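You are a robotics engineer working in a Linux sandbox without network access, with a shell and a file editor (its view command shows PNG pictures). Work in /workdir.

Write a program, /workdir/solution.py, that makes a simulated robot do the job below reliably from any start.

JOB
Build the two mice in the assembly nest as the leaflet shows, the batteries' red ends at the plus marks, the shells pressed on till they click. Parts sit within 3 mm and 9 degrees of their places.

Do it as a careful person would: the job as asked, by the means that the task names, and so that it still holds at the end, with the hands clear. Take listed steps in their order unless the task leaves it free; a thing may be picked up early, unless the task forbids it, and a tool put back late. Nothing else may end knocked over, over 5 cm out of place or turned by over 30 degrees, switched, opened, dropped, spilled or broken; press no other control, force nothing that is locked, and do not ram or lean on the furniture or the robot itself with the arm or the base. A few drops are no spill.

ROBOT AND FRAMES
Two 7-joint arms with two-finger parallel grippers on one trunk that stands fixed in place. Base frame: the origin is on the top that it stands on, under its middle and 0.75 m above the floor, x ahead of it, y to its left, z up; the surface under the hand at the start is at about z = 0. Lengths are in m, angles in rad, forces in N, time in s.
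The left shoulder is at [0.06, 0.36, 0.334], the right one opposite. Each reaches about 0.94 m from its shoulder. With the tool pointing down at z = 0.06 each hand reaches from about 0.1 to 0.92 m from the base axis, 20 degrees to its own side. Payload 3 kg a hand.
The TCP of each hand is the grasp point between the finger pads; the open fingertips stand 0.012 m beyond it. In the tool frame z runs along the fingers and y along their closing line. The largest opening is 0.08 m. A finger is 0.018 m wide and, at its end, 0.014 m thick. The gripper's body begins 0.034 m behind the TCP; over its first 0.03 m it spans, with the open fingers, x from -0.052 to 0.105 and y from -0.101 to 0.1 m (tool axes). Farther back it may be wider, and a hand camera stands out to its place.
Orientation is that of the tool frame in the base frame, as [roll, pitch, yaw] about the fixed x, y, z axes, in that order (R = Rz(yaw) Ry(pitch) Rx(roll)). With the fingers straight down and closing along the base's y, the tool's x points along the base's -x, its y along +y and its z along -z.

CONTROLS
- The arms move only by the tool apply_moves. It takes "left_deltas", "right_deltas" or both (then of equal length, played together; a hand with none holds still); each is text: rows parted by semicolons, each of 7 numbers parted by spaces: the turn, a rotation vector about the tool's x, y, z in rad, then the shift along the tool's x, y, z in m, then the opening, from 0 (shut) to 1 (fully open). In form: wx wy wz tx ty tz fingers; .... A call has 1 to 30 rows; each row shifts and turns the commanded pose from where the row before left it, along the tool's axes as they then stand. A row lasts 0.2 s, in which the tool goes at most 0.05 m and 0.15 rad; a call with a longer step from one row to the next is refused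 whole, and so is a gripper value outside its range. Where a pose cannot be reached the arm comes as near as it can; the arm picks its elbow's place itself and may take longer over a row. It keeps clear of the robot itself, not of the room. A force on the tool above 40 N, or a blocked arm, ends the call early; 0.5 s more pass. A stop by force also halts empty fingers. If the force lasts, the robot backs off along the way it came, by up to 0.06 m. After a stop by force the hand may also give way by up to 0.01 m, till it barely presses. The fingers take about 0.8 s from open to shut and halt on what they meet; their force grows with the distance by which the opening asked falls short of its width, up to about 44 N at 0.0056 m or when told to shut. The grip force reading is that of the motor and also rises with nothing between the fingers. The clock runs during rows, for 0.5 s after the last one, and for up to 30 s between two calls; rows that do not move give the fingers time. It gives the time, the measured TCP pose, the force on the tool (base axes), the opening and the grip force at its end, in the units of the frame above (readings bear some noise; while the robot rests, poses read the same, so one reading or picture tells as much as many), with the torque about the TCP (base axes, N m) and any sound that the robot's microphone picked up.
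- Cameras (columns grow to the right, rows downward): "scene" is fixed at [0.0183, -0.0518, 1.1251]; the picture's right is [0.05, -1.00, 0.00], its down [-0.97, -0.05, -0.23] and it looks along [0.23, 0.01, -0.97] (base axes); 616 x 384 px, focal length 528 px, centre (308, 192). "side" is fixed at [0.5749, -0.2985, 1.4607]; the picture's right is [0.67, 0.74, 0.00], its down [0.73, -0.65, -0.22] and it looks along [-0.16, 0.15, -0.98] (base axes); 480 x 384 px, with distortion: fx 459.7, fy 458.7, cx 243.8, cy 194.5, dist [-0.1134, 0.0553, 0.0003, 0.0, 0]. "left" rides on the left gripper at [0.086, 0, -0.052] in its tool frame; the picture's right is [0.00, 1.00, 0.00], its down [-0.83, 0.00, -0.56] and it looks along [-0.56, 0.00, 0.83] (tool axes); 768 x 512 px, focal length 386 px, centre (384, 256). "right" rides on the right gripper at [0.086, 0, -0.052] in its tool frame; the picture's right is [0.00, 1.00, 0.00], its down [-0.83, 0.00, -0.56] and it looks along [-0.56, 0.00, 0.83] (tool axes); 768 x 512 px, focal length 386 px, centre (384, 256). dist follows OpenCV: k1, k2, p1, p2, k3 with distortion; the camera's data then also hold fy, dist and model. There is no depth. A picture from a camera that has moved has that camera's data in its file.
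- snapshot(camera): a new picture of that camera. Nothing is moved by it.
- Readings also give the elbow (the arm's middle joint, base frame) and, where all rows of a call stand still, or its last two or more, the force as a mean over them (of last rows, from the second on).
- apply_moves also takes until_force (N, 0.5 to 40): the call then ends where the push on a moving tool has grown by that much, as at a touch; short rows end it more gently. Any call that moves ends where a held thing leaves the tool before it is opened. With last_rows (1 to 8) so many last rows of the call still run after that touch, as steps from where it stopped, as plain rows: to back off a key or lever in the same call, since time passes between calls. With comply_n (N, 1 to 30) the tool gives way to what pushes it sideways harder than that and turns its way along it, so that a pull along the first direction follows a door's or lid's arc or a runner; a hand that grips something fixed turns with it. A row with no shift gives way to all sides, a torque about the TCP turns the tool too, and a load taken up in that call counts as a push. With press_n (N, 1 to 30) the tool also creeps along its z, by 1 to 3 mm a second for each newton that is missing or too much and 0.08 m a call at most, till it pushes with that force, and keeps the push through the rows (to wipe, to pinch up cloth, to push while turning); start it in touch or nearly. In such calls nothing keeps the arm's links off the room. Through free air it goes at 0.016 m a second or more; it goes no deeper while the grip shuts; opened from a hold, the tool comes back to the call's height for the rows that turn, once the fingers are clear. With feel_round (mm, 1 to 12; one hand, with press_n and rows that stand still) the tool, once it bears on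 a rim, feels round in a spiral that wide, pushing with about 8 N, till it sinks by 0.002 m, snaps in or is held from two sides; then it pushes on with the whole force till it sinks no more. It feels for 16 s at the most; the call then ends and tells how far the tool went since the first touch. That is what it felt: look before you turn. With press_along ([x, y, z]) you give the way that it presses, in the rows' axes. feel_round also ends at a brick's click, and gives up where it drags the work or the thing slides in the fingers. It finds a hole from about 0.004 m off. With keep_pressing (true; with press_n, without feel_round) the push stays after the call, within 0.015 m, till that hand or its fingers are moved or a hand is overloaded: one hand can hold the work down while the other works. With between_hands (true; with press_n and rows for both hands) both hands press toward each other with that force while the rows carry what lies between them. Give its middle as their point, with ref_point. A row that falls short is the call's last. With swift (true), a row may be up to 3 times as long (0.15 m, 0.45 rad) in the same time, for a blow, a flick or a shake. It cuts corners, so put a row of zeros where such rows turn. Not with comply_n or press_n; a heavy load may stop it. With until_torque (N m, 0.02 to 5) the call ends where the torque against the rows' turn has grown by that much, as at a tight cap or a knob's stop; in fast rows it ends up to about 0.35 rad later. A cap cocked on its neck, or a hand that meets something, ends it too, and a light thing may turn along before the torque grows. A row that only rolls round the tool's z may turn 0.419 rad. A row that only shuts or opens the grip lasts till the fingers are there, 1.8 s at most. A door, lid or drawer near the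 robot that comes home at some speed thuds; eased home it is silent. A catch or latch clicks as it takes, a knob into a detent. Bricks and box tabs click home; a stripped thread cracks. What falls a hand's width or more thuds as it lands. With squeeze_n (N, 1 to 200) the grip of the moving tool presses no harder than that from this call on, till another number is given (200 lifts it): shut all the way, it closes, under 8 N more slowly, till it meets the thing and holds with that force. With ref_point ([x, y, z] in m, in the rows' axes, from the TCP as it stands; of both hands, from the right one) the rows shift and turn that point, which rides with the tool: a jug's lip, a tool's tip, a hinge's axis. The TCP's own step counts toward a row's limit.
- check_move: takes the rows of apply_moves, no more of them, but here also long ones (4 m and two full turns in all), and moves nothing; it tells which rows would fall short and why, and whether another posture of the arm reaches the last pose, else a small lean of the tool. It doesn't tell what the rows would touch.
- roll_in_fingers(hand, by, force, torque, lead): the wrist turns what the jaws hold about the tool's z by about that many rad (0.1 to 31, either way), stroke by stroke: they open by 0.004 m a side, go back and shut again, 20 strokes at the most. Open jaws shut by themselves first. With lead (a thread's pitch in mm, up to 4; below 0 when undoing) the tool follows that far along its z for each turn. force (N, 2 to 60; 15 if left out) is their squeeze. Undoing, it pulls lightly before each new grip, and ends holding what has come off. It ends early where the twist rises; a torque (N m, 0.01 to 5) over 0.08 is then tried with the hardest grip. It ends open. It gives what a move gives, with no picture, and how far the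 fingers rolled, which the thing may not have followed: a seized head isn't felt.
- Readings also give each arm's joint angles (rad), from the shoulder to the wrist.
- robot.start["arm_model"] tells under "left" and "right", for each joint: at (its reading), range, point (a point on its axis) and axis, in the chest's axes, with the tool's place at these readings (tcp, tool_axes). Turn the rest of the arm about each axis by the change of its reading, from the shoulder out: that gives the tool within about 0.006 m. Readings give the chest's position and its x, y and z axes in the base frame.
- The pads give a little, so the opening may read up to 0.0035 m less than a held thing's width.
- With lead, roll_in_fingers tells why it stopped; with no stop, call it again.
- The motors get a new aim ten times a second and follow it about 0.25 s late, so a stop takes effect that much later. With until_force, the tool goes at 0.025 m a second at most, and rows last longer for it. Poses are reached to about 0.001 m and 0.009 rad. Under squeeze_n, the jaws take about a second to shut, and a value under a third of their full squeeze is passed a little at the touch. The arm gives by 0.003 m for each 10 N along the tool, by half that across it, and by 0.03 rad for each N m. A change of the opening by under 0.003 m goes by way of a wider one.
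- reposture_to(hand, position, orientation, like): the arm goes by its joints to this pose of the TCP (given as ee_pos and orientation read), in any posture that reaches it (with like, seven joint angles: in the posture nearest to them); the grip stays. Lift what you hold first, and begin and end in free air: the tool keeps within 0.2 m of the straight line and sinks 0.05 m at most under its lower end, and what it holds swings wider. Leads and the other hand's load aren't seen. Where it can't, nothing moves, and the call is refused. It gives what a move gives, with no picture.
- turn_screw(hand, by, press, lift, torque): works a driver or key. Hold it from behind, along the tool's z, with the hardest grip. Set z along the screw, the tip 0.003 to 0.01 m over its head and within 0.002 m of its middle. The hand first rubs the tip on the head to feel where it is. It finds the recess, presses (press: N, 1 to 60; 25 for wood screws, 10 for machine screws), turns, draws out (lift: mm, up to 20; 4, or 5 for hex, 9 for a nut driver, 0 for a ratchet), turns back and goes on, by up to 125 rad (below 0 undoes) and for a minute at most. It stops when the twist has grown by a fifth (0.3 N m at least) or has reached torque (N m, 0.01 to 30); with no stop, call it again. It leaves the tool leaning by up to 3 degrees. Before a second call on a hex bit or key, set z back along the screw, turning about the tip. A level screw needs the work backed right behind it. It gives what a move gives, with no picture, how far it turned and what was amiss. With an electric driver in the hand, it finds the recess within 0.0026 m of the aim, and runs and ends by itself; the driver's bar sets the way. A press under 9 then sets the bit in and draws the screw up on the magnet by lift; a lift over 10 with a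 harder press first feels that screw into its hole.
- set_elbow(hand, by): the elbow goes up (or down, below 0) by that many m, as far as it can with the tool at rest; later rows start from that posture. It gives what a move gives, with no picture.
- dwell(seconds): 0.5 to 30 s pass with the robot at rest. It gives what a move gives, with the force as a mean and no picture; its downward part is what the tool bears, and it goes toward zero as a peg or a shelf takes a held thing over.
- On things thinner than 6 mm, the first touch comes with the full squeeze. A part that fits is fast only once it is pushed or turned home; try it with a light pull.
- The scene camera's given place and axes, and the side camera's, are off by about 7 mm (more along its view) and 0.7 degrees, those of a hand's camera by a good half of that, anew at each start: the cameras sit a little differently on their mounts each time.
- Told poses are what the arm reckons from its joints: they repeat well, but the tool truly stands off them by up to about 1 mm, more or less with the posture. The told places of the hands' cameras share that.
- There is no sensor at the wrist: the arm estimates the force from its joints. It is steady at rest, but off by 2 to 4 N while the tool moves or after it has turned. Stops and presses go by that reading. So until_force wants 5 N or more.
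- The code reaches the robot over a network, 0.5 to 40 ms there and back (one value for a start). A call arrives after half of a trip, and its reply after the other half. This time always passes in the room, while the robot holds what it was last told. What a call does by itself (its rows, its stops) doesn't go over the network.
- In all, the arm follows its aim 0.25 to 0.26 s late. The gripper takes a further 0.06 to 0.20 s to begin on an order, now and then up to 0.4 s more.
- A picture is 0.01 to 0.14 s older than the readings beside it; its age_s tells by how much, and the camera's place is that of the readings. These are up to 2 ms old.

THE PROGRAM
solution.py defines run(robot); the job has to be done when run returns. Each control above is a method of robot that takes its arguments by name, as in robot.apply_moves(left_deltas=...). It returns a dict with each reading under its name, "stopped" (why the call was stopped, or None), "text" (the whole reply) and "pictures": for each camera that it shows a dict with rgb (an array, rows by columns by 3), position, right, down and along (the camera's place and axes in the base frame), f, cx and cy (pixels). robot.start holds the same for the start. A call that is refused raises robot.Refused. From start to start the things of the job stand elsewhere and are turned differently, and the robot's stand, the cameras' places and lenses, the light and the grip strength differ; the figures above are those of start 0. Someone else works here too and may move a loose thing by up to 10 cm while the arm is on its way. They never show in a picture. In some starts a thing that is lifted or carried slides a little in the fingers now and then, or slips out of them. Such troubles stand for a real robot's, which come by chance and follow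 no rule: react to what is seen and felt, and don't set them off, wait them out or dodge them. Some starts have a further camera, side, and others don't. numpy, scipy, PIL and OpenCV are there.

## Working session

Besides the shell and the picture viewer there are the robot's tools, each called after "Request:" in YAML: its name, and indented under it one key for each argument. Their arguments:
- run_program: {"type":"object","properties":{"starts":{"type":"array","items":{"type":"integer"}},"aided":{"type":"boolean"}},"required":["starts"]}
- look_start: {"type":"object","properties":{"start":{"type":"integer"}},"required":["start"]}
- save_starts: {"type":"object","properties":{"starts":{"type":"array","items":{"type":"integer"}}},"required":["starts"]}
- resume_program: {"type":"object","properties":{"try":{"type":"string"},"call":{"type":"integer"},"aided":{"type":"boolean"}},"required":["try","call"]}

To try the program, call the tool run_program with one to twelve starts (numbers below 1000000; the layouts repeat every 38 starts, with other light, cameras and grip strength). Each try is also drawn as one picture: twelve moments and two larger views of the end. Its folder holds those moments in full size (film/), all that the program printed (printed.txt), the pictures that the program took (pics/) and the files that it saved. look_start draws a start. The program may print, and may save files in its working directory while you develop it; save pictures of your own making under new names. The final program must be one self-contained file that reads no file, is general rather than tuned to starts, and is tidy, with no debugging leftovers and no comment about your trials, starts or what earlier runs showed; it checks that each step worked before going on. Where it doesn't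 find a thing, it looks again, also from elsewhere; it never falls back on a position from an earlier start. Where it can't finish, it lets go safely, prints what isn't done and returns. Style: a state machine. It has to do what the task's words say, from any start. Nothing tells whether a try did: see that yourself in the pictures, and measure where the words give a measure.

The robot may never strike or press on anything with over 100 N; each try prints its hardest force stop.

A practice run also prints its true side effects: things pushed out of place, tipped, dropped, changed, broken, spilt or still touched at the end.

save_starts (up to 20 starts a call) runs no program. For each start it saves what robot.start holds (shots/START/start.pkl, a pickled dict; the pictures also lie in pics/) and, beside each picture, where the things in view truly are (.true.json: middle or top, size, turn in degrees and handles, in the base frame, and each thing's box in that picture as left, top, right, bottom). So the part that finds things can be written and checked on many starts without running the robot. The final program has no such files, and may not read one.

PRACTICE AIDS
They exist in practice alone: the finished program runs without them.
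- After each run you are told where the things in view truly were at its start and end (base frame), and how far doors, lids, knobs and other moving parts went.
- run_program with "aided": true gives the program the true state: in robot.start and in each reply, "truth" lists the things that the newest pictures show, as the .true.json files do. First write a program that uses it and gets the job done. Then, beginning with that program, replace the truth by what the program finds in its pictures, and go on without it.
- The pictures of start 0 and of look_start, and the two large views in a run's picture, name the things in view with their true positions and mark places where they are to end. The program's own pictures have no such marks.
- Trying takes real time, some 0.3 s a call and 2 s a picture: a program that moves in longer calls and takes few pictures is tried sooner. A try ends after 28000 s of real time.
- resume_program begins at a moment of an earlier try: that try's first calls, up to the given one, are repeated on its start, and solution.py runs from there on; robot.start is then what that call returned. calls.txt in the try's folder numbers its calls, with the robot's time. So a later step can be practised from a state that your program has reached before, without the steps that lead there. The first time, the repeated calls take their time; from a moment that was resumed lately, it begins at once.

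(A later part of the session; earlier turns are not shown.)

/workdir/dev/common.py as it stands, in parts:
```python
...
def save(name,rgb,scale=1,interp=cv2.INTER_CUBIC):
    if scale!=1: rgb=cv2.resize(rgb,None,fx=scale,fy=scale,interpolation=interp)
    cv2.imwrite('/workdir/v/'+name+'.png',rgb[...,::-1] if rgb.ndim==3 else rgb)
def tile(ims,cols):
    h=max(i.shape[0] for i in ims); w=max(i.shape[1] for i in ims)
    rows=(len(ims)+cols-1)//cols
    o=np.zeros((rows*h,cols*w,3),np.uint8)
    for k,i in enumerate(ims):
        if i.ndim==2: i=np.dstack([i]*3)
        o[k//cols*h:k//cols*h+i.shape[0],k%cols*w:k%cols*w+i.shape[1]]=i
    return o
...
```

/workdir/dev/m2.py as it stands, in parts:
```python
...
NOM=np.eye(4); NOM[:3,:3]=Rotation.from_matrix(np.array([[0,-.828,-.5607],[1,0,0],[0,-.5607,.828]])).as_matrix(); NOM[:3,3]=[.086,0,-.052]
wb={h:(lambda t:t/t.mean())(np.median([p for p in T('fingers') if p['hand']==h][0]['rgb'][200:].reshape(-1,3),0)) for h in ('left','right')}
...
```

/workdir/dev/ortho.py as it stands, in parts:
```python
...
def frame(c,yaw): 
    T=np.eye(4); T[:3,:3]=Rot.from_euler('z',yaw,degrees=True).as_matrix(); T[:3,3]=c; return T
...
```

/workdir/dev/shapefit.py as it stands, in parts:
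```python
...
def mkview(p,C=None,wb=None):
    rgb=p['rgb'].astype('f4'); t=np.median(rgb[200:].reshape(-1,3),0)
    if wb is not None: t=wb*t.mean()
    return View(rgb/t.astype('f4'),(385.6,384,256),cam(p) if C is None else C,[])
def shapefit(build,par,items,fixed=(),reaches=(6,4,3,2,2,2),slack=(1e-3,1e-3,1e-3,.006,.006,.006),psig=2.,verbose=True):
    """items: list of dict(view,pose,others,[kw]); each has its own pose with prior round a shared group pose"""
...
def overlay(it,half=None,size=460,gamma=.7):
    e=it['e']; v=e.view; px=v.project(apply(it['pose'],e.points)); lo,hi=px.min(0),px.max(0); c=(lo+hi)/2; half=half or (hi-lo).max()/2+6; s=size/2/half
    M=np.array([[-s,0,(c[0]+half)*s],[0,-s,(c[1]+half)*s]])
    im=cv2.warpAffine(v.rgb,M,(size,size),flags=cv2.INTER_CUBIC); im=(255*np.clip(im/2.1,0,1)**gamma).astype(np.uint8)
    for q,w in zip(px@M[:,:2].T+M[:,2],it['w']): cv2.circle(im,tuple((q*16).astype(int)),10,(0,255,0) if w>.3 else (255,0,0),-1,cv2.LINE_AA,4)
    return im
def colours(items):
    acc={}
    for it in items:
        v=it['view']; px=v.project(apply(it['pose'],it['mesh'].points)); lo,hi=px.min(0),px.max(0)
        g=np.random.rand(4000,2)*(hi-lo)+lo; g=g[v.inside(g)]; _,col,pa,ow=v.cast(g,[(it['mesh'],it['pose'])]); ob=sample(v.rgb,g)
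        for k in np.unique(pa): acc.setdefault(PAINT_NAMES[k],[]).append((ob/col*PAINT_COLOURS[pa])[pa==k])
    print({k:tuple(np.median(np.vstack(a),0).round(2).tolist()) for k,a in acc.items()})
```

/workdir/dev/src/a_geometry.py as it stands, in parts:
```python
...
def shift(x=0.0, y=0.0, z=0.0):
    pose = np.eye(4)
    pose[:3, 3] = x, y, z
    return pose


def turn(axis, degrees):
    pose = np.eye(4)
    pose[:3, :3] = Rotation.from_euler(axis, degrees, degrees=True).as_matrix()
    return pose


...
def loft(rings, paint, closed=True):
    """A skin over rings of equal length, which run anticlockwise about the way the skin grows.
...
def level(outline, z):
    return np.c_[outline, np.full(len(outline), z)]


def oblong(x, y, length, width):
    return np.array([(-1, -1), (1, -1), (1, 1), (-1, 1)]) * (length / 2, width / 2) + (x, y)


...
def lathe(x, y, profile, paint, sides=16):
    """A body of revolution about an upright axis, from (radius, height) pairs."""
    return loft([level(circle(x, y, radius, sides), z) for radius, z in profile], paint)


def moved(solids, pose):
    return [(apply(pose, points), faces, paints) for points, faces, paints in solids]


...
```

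View /workdir/v/a.png

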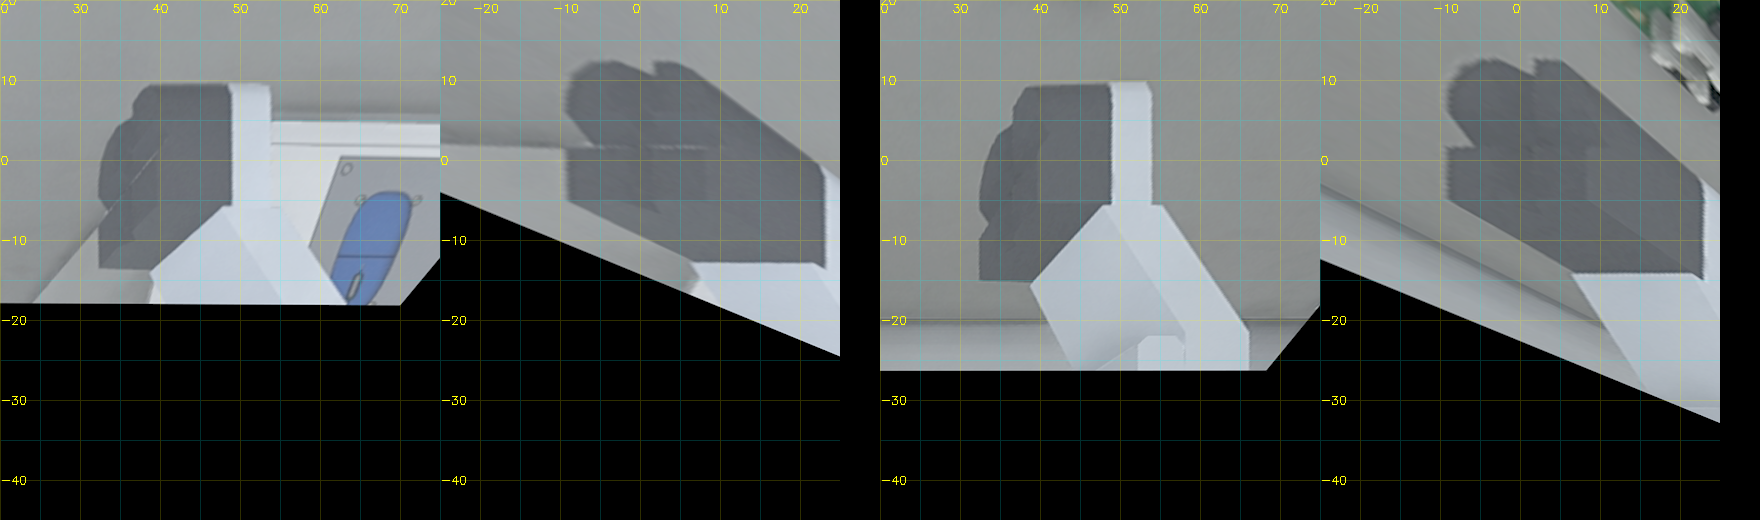

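```bash
cd /workdir/dev; cat > m3.py <<'E'
from m2 import *
HT={'left':np.r_[.6e-3,3.89e-3,-3.6e-3,np.radians([-.12,-.053,.028])],'right':np.r_[-1.53e-3,-3.33e-3,-.4e-3,np.radians([-.049,.231,.216])]}
L+=log(6)
mk=lambda p,tool=False:mkview(p,C=(np.eye(4) if tool else p['T'])@NOM@dT(HT[p['hand']]),wb=wb[p['hand']])
def finger(p,w):
    p=NS(**p); o=np.array([(-p.x0,p.z0),(-p.x1,p.z1),(-p.x2,p.z2),(-p.x3,p.z3),(p.x3,p.z3),(p.x2,p.z2),(p.x1,p.z1),(p.x0,p.z0)])
    ring=lambda y:np.c_[o[:,0],np.full(len(o),w/2+y),o[:,1]]
    s=loft([ring(p.y0),ring(p.y1),ring(p.y2)],['rubber','finger'])
    s+=loft([level(oblong(0,w/2+(a+b)/2,2*x,b-a),z) for x,a,b,z in ((p.sx1,p.sa1,p.sb1,-45),(p.sx1,p.sa1,p.sb1,p.sz1),(p.sx0,p.sa0,p.sb0,p.z0))],'finger')
    return moved(s+moved(s,turn('z',180)),shift(p.ox,p.oy,0))
PF=dict(ox=0,oy=0,x0=8.8,z0=-5.5,x1=8.8,z1=7,x2=7.5,z2=10.5,x3=4.5,z3=12.2,y0=0,y1=9,y2=14,sx1=10,sa1=17,sb1=26,sz1=-22,sx0=8.8,sa0=8.7,sb0=15)
def dome(p,front,paint):
    p=NS(**p); sg=1 if front else -1; a=p.a
    t0=np.arcsin(abs(p.cut/a)**1.5)*np.sign(p.cut*sg)
    def section(x,inset=0,f=None):
        u=abs(x)/a; c=max(1-u**3,0)**.5
        w=p.b*c**(p.ew/15)*(1-p.k1/30*x/a-p.k2/30*u*u)-inset; h=(p.h0+p.h1*x/a+p.h2*u*u+p.h3*u**3)*c**(p.eh/15)-inset
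        ey,ez=(p.ey+p.ey1*u)/10,(p.ez+p.ez1*u)/10
        if f is not None: return np.c_[np.full(len(f),x),f,h*np.maximum(1-np.abs(f/w)**(2/ey),0)**(ez/2)+.15]
        ph=np.linspace(0,np.pi,25); r=(np.abs(np.cos(ph))**(2/.7)+np.abs(np.sin(ph))**(2/.7))**(-.35)
        cy,cz=np.abs(r*np.cos(ph))**(1/.7),np.abs(r*np.sin(ph))**(1/.7)
        return np.c_[np.full(25,x),w*np.sign(np.cos(ph))*cy**ey*sg,h*cz**ez]
    xs=p.cut+(sg*a-p.cut)*np.array([0,.15,.3,.43,.55,.66,.75,.83,.89,.935,.968,.988,.998])
    s=loft([section(x,p.t) for x in xs[8::-2]]+[section(x) for x in xs],['hole']*4+[paint]*13,closed=False)
    if front:
        s+=loft([section(x,f=np.array([1,0,-1.])*y) for x,y in ((p.s0,p.sy0),(p.s1,p.sy),((2*p.s1+p.s2)/3,p.sy),((p.s1+2*p.s2)/3,p.sy),(p.s2,p.sy),(p.s3,p.sy0))],'hole',closed=False)
    return s
PD=dict(a=53,b=28.6,cut=2,ew=10,k1=1.2,k2=0,h0=30,h1=-8,h2=0,h3=0,eh=10,ey=7,ez=7,ey1=0,ez1=0,t=1.5,s0=14.5,s1=17,s2=36,s3=38.5,sy=4,sy0=2)
def wheel(p):
    p=NS(**p)
    s=lathe(0,0,[(p.r2,-p.w),(p.r,-p.w2),(p.r,p.w2),(p.r2,p.w)],'tyre',24)
    for k in (1,-1): s+=lathe(0,0,sorted([(p.ar,k*p.w),(p.ar,k*p.al)],key=lambda a:a[1]),'cream',10)
    s=moved(s,shift(0,0,p.z)@turn('x',90))
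    s+=box(p.ox,p.oy,p.hl,p.hw,0,p.hz,'slate')
    for k in (1,-1):
        s+=box(0,k*p.fy,p.fl,p.fw,p.hz,p.fz,'hole')
        for j in (-1,1): s+=loft([level(oblong(j*(p.fl-l)/2,k*p.fy,l,p.fw),h) for l,h in ((p.l1,p.fz),(p.l2,p.fz2))],'hole')
    return s
PW=dict(r=10.5,r2=9.7,w=3.2,w2=2.4,ar=1.6,al=8.5,z=26,ox=0,oy=0,hl=80,hw=170,hz=12,fy=5.2,fl=9.5,fw=3,fz=24.5,l1=3,l2=1.2,fz2=28)
def rx(p):
    p=NS(**p)
    def ring(i,z): a,b,c=p.w/2-i,p.l/2-i,p.c; return level(np.array([(a,-b+c),(a,b-c),(a-c,b),(-a+c,b),(-a,b-c),(-a,-b+c),(-a+c,-b),(a-c,-b)]),z)
    return box(0,0,p.pw,p.pl,0,p.z0,'steel')+loft([ring(.5,p.z0),ring(0,p.z0+.6),ring(0,p.z1-.6),ring(.5,p.z1)],'black')
PR=dict(w=7.6,l=15.6,c=.6,pw=4.5,pl=12,z0=12,z1=18.5)
def bat(p):
    p=NS(**p)
    return moved(lathe(0,0,[(p.r-.6,-p.l),(p.r,-p.l+.6),(p.r,p.m),(p.r,p.e-.6),(p.r-.6,p.e),(1.8,p.e),(1.8,p.l)],['steel','cell','red','steel','steel','steel'],20),turn('x',90))
PT=dict(r=5.2,l=22.2,m=10,e=21.3)
if __name__=='__main__':
    ims=[]
    it=[dict(view=mk(p,1),pose=np.eye(4),kw=dict(w=p['width']*1e3)) for p in T('fingers')]
    def fixedpose(build,par,it,**k): return shapefit(build,par,it,**k)
    shapefit(finger,PF,it,fixed=('ox','oy'),slack=(1e-4,)*3+(1e-3,)*3); colours(it); ims+=[overlay(it[i]) for i in (1,8)]
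    it=[dict(view=mk(p),pose=frame([.365,-.253,0],76)@shift(-.0275),kw=dict(front=True,paint='blue'),group='b') for p in T('bshell')]+[dict(view=mk(p),pose=frame([.334,.269,0],226)@shift(-.0275),kw=dict(front=True,paint='white'),group='w') for p in T('wshell')]
    shapefit(dome,PD,it,fixed=('cut',),reaches=(12,8,6,4,3,2,2),slack=(3e-4,)*3+(.002,)*3); colours(it); ims+=[overlay(it[i]) for i in (2,4,5,7,8)]
    it=[dict(view=mk(p),pose=frame([.372,.398,0],-60)@shift(.026),kw=dict(front=False,paint='white')) for p in T('wcover')]
    shapefit(dome,{**PD,'cut':1,'h1':-4},it,fixed=('cut','s0','s1','s2','s3','sy','sy0'),reaches=(12,8,6,4,3,2,2),slack=(3e-4,)*3+(.002,)*3); ims+=[overlay(it[i]) for i in (0,1,3,4,5)]
    it=[dict(view=mk(p),pose=frame([.185,.135,0],7)) for p in T('wheel')]
    shapefit(wheel,{**PW,'hl':80,'hw':170},it,slack=(3e-4,)*3+(.002,)*3); colours(it); ims+=[overlay(it[i],half=60) for i in (2,)]+[overlay(it[1])]
    it=[dict(view=mk(p),pose=frame([.257,.092,0],-21)) for p in T('rx')[1:]]
    shapefit(rx,PR,it,slack=(3e-4,)*3+(.002,)*3); colours(it); ims+=[overlay(it[i]) for i in (2,4)]
    it=[dict(view=mk(p),pose=frame([.457,-.506,.0052],72)) for p in T('bat')]
    shapefit(bat,PT,it,slack=(3e-4,)*3+(.002,)*3); colours(it); ims+=[overlay(it[i]) for i in (1,2)]
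    save('a',tile(ims,6),.66,cv2.INTER_AREA)
E
python3 m3.py
```

```text
{'ox':0.000, 'oy':0.000, 'x0':8.698, 'z0':-5.738, 'x1':8.594, 'z1':8.510, 'x2':7.408, 'z2':10.372, 'x3':4.995, 'z3':11.689, 'y0':-0.121, 'y1':9.255, 'y2':14.138, 'sx1':10.209, 'sa1':17.137, 'sb1':24.919, 'sz1':-22.632, 'sx0':8.245, 'sa0':8.054, 'sb0':15.634}
loose: ['z0±0.45', 'z1±0.45', 'z2±0.45', 'x3±0.12', 'z3±0.45', 'sz1±0.45']
group 0 [0.4 0.1 0.2] [ 0.09 -0.26  0.22]
rms/inl 0.23/0.46 0.21/0.47 0.20/0.52 0.24/0.49 0.27/0.29 0.21/0.54 0.18/0.60 0.19/0.54 0.23/0.47 0.27/0.29
{'table': (0.95, 0.95, 0.95), 'rubber': (0.78, 0.81, 0.88), 'finger': (2.51, 2.62, 2.83)}
{'a':53.152, 'b':28.449, 'cut':2.000, 'ew':9.845, 'k1':0.729, 'k2':0.481, 'h0':24.941, 'h1':-5.909, 'h2':-1.283, 'h3':-2.260, 'eh':9.895, 'ey':8.594, 'ez':6.852, 'ey1':0.315, 'ez1':-0.996, 't':0.343, 's0':16.255, 's1':18.326, 's2':38.426, 's3':40.526, 'sy':4.456, 'sy0':0.830}
loose: ['ew±0.20', 'k1±0.29', 'k2±0.46', 'h0±0.18', 'h1±0.32', 'h2±0.71', 'h3±0.71', 'eh±0.54', 'ey±0.14', 'ez±0.13', 'ey1±0.45', 'ez1±0.31']
group b [ 358.5 -279.4    5. ] [ 0.96 -0.58 75.78]
group w [352.6 288.7   6. ] [   0.03   -0.69 -134.09]
rms/inl 0.24/0.28 0.26/0.26 0.31/0.15 0.29/0.23 0.33/0.15 0.16/0.83 0.16/0.83 0.18/0.75 0.16/0.79 0.17/0.80 0.17/0.79 0.17/0.79
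{'table': (0.79, 0.81, 0.84), 'blue': (0.55, 0.78, 1.34), 'hole': (0.34, 0.36, 0.41), 'white': (1.62, 1.64, 1.82)}
{'a':53.386, 'b':28.966, 'cut':1.000, 'ew':9.852, 'k1':1.361, 'k2':0.505, 'h0':28.945, 'h1':-1.710, 'h2':-2.373, 'h3':-1.157, 'eh':9.964, 'ey':8.825, 'ez':5.900, 'ey1':-0.908, 'ez1':-0.022, 't':0.097, 's0':14.500, 's1':17.000, 's2':36.000, 's3':38.500, 'sy':4.000, 'sy0':2.000}
loose: ['a±0.15', 'ew±0.30', 'k1±0.30', 'k2±0.55', 'h0±0.77', 'h1±0.55', 'h2±0.81', 'h3±0.84', 'eh±0.61', 'ey±0.16', 'ez±0.21', 'ey1±0.42', 'ez1±0.31']
group 0 [385.1 375.1   1.2] [ -0.35  -0.23 -59.97]
rms/inl 0.12/0.90 0.16/0.85 0.13/0.89 0.23/0.58 0.12/0.90 0.17/0.72 0.16/0.86
{'r':10.704, 'r2':8.987, 'w':3.416, 'w2':2.276, 'ar':1.619, 'al':8.562, 'z':25.771, 'ox':-0.201, 'oy':-0.019, 'hl':79.897, 'hw':169.745, 'hz':11.631, 'fy':5.297, 'fl':10.043, 'fw':3.537, 'fz':23.911, 'l1':3.732, 'l2':1.673, 'fz2':27.837}
loose: ['hw±0.14', 'fz±0.31', 'l1±0.33']
group 0 [185.3 134.9   0.2] [ 0.04 -0.12  6.48]
rms/inl 0.20/0.24 0.22/0.18 0.18/0.41 0.16/0.48 0.18/0.28 0.15/0.54 0.16/0.50 0.15/0.57
{'table': (0.95, 0.95, 0.95), 'hole': (0.31, 0.34, 0.39), 'cream': (0.98, 0.98, 0.98), 'slate': (0.56, 0.61, 0.7), 'tyre': (1.06, 1.12, 1.24)}
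{'w':7.507, 'l':15.543, 'c':0.729, 'pw':4.345, 'pl':11.719, 'z0':11.270, 'z1':18.064}
loose: ['pw±0.13']
group 0 [257.3  92.5   0.1] [ -0.24   0.03 -21.27]
rms/inl 0.25/0.51 0.21/0.62 0.20/0.44 0.15/0.73 0.21/0.63 0.22/0.57 0.18/0.61
{'table': (0.68, 0.69, 0.68), 'black': (0.4, 0.41, 0.45), 'steel': (0.86, 0.88, 0.89)}
{'r':4.774, 'l':21.424, 'm':9.397, 'e':21.127}
loose: ['l±0.58', 'm±0.58', 'e±0.58']
group 0 [ 456.6 -505.9    5.5] [ 0.19 -0.34 72.04]
rms/inl 0.14/0.49 0.20/0.36 0.14/0.54 0.19/0.42
{'table': (0.82, 0.81, 0.86), 'red': (1.62, 0.52, 0.44), 'steel': (1.17, 1.18, 1.22), 'cell': (0.41, 0.68, 1.44)}
```

View /workdir/v/a.png

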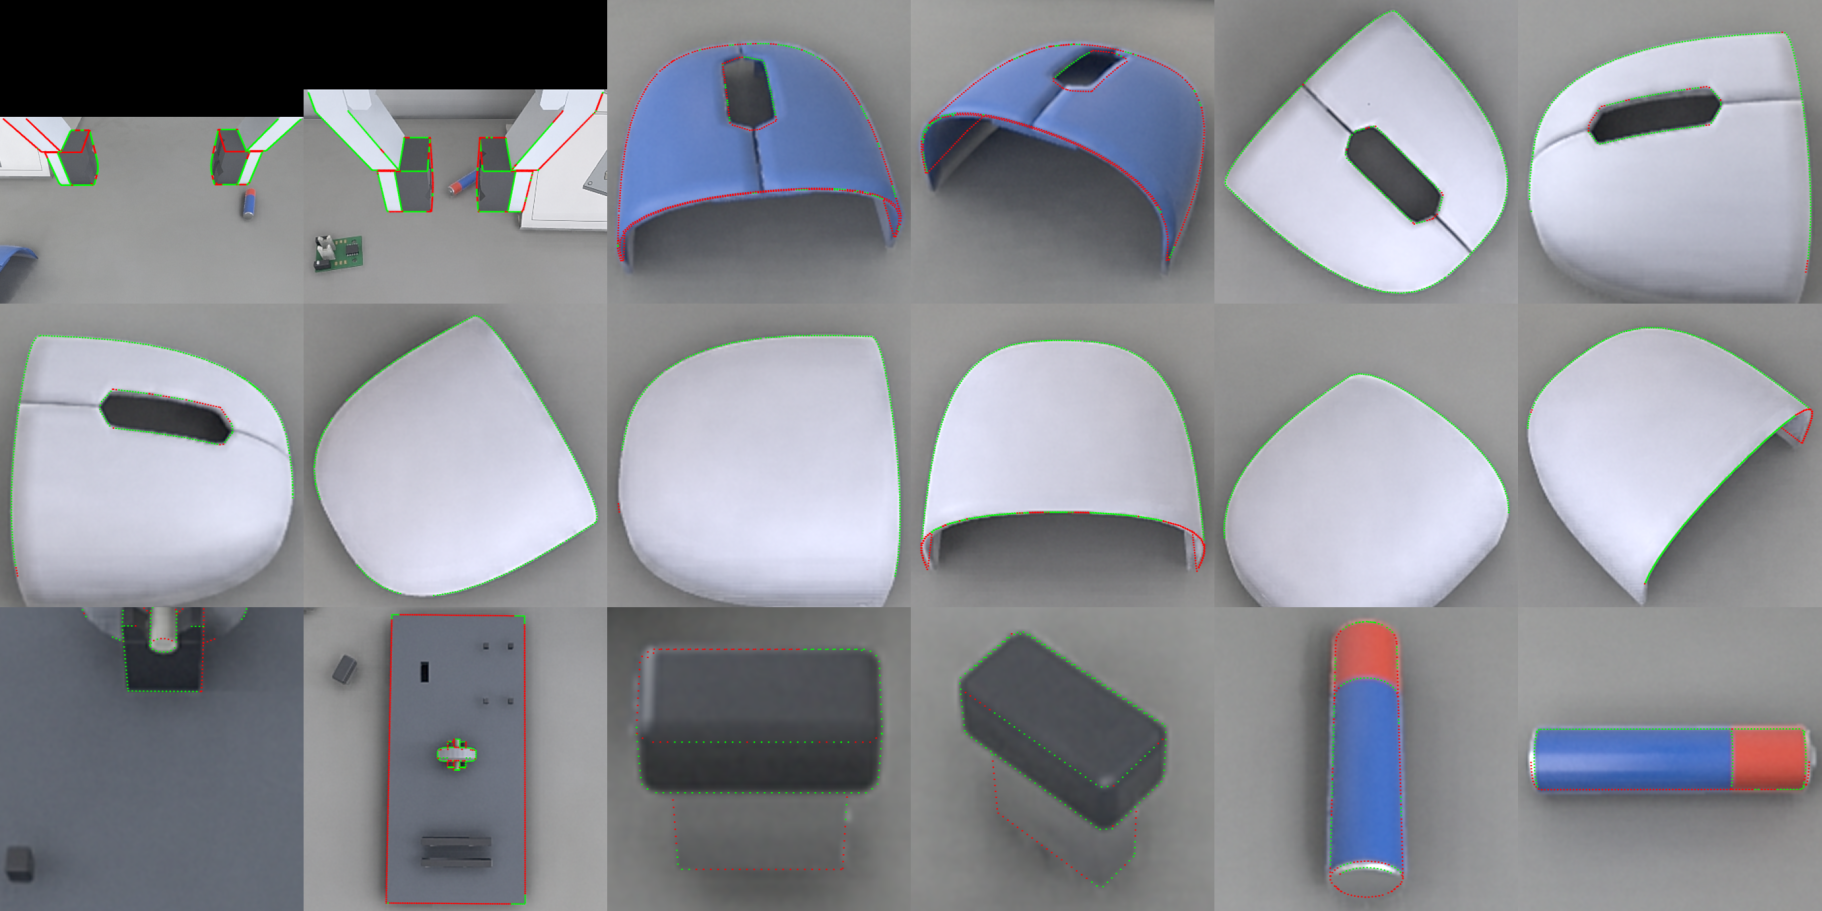

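```bash
cd /workdir; ls -la . dev dev/src runs | head -120
```

```text
.:
total 40
drwxr-xr-x  8 agent agent 4096 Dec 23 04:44 .
drwxr-xr-x 22 root  root  4096 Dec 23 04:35 ..
drwxr-xr-x  4 agent agent 4096 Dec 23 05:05 dev
drwxr-xr-x  2 agent agent 4096 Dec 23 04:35 pics
drwxr-xr-x  8 agent agent 4096 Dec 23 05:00 runs
drwxr-xr-x 40 agent agent 4096 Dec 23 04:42 shots
-rw-r--r--  1 agent agent 2173 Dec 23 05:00 solution.py
drwxr-xr-x  3 agent agent 4096 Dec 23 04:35 start0
drwxr-xr-x  2 agent agent 4096 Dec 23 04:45 v

dev:
total 68
drwxr-xr-x 4 agent agent 4096 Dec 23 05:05 .
drwxr-xr-x 8 agent agent 4096 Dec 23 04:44 ..
drwxr-xr-x 2 agent agent 4096 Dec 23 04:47 __pycache__
-rw-r--r-- 1 agent agent 1605 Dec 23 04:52 common.py
-rw-r--r-- 1 agent agent 2868 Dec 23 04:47 ex.py
-rw-r--r-- 1 agent agent 2057 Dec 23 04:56 he.py
-rw-r--r-- 1 agent agent  293 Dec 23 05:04 he4.pkl
-rw-r--r-- 1 agent agent 1794 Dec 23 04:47 kin0.py
-rw-r--r-- 1 agent agent 3683 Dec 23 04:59 m1.py
-rw-r--r-- 1 agent agent 1662 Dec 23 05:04 m2.py
-rw-r--r-- 1 agent agent 5066 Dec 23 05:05 m3.py
-rw-r--r-- 1 agent agent  354 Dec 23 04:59 mods.py
-rw-r--r-- 1 agent agent 1226 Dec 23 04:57 ortho.py
-rw-r--r-- 1 agent agent 4325 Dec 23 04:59 shapefit.py
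drwxr-xr-x 2 agent agent 4096 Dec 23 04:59 src

dev/src:
total 28
drwxr-xr-x 2 agent agent 4096 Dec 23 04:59 .
drwxr-xr-x 4 agent agent 4096 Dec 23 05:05 ..
-rw-r--r-- 1 agent agent 5252 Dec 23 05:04 a_geometry.py
-rw-r--r-- 1 agent agent 9934 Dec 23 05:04 c_vision.py

runs:
total 32
drwxr-xr-x 8 agent agent 4096 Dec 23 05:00 .
drwxr-xr-x 8 agent agent 4096 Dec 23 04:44 ..
drwxr-xr-x 4 agent agent 4096 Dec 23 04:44 003_start0
drwxr-xr-x 4 agent agent 4096 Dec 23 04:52 004_start0
drwxr-xr-x 4 agent agent 4096 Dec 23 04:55 005_start14
drwxr-xr-x 4 agent agent 4096 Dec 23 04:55 005_start33
drwxr-xr-x 4 agent agent 4096 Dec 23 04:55 005_start7
drwxr-xr-x 4 agent agent 4096 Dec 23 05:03 006_start0
```

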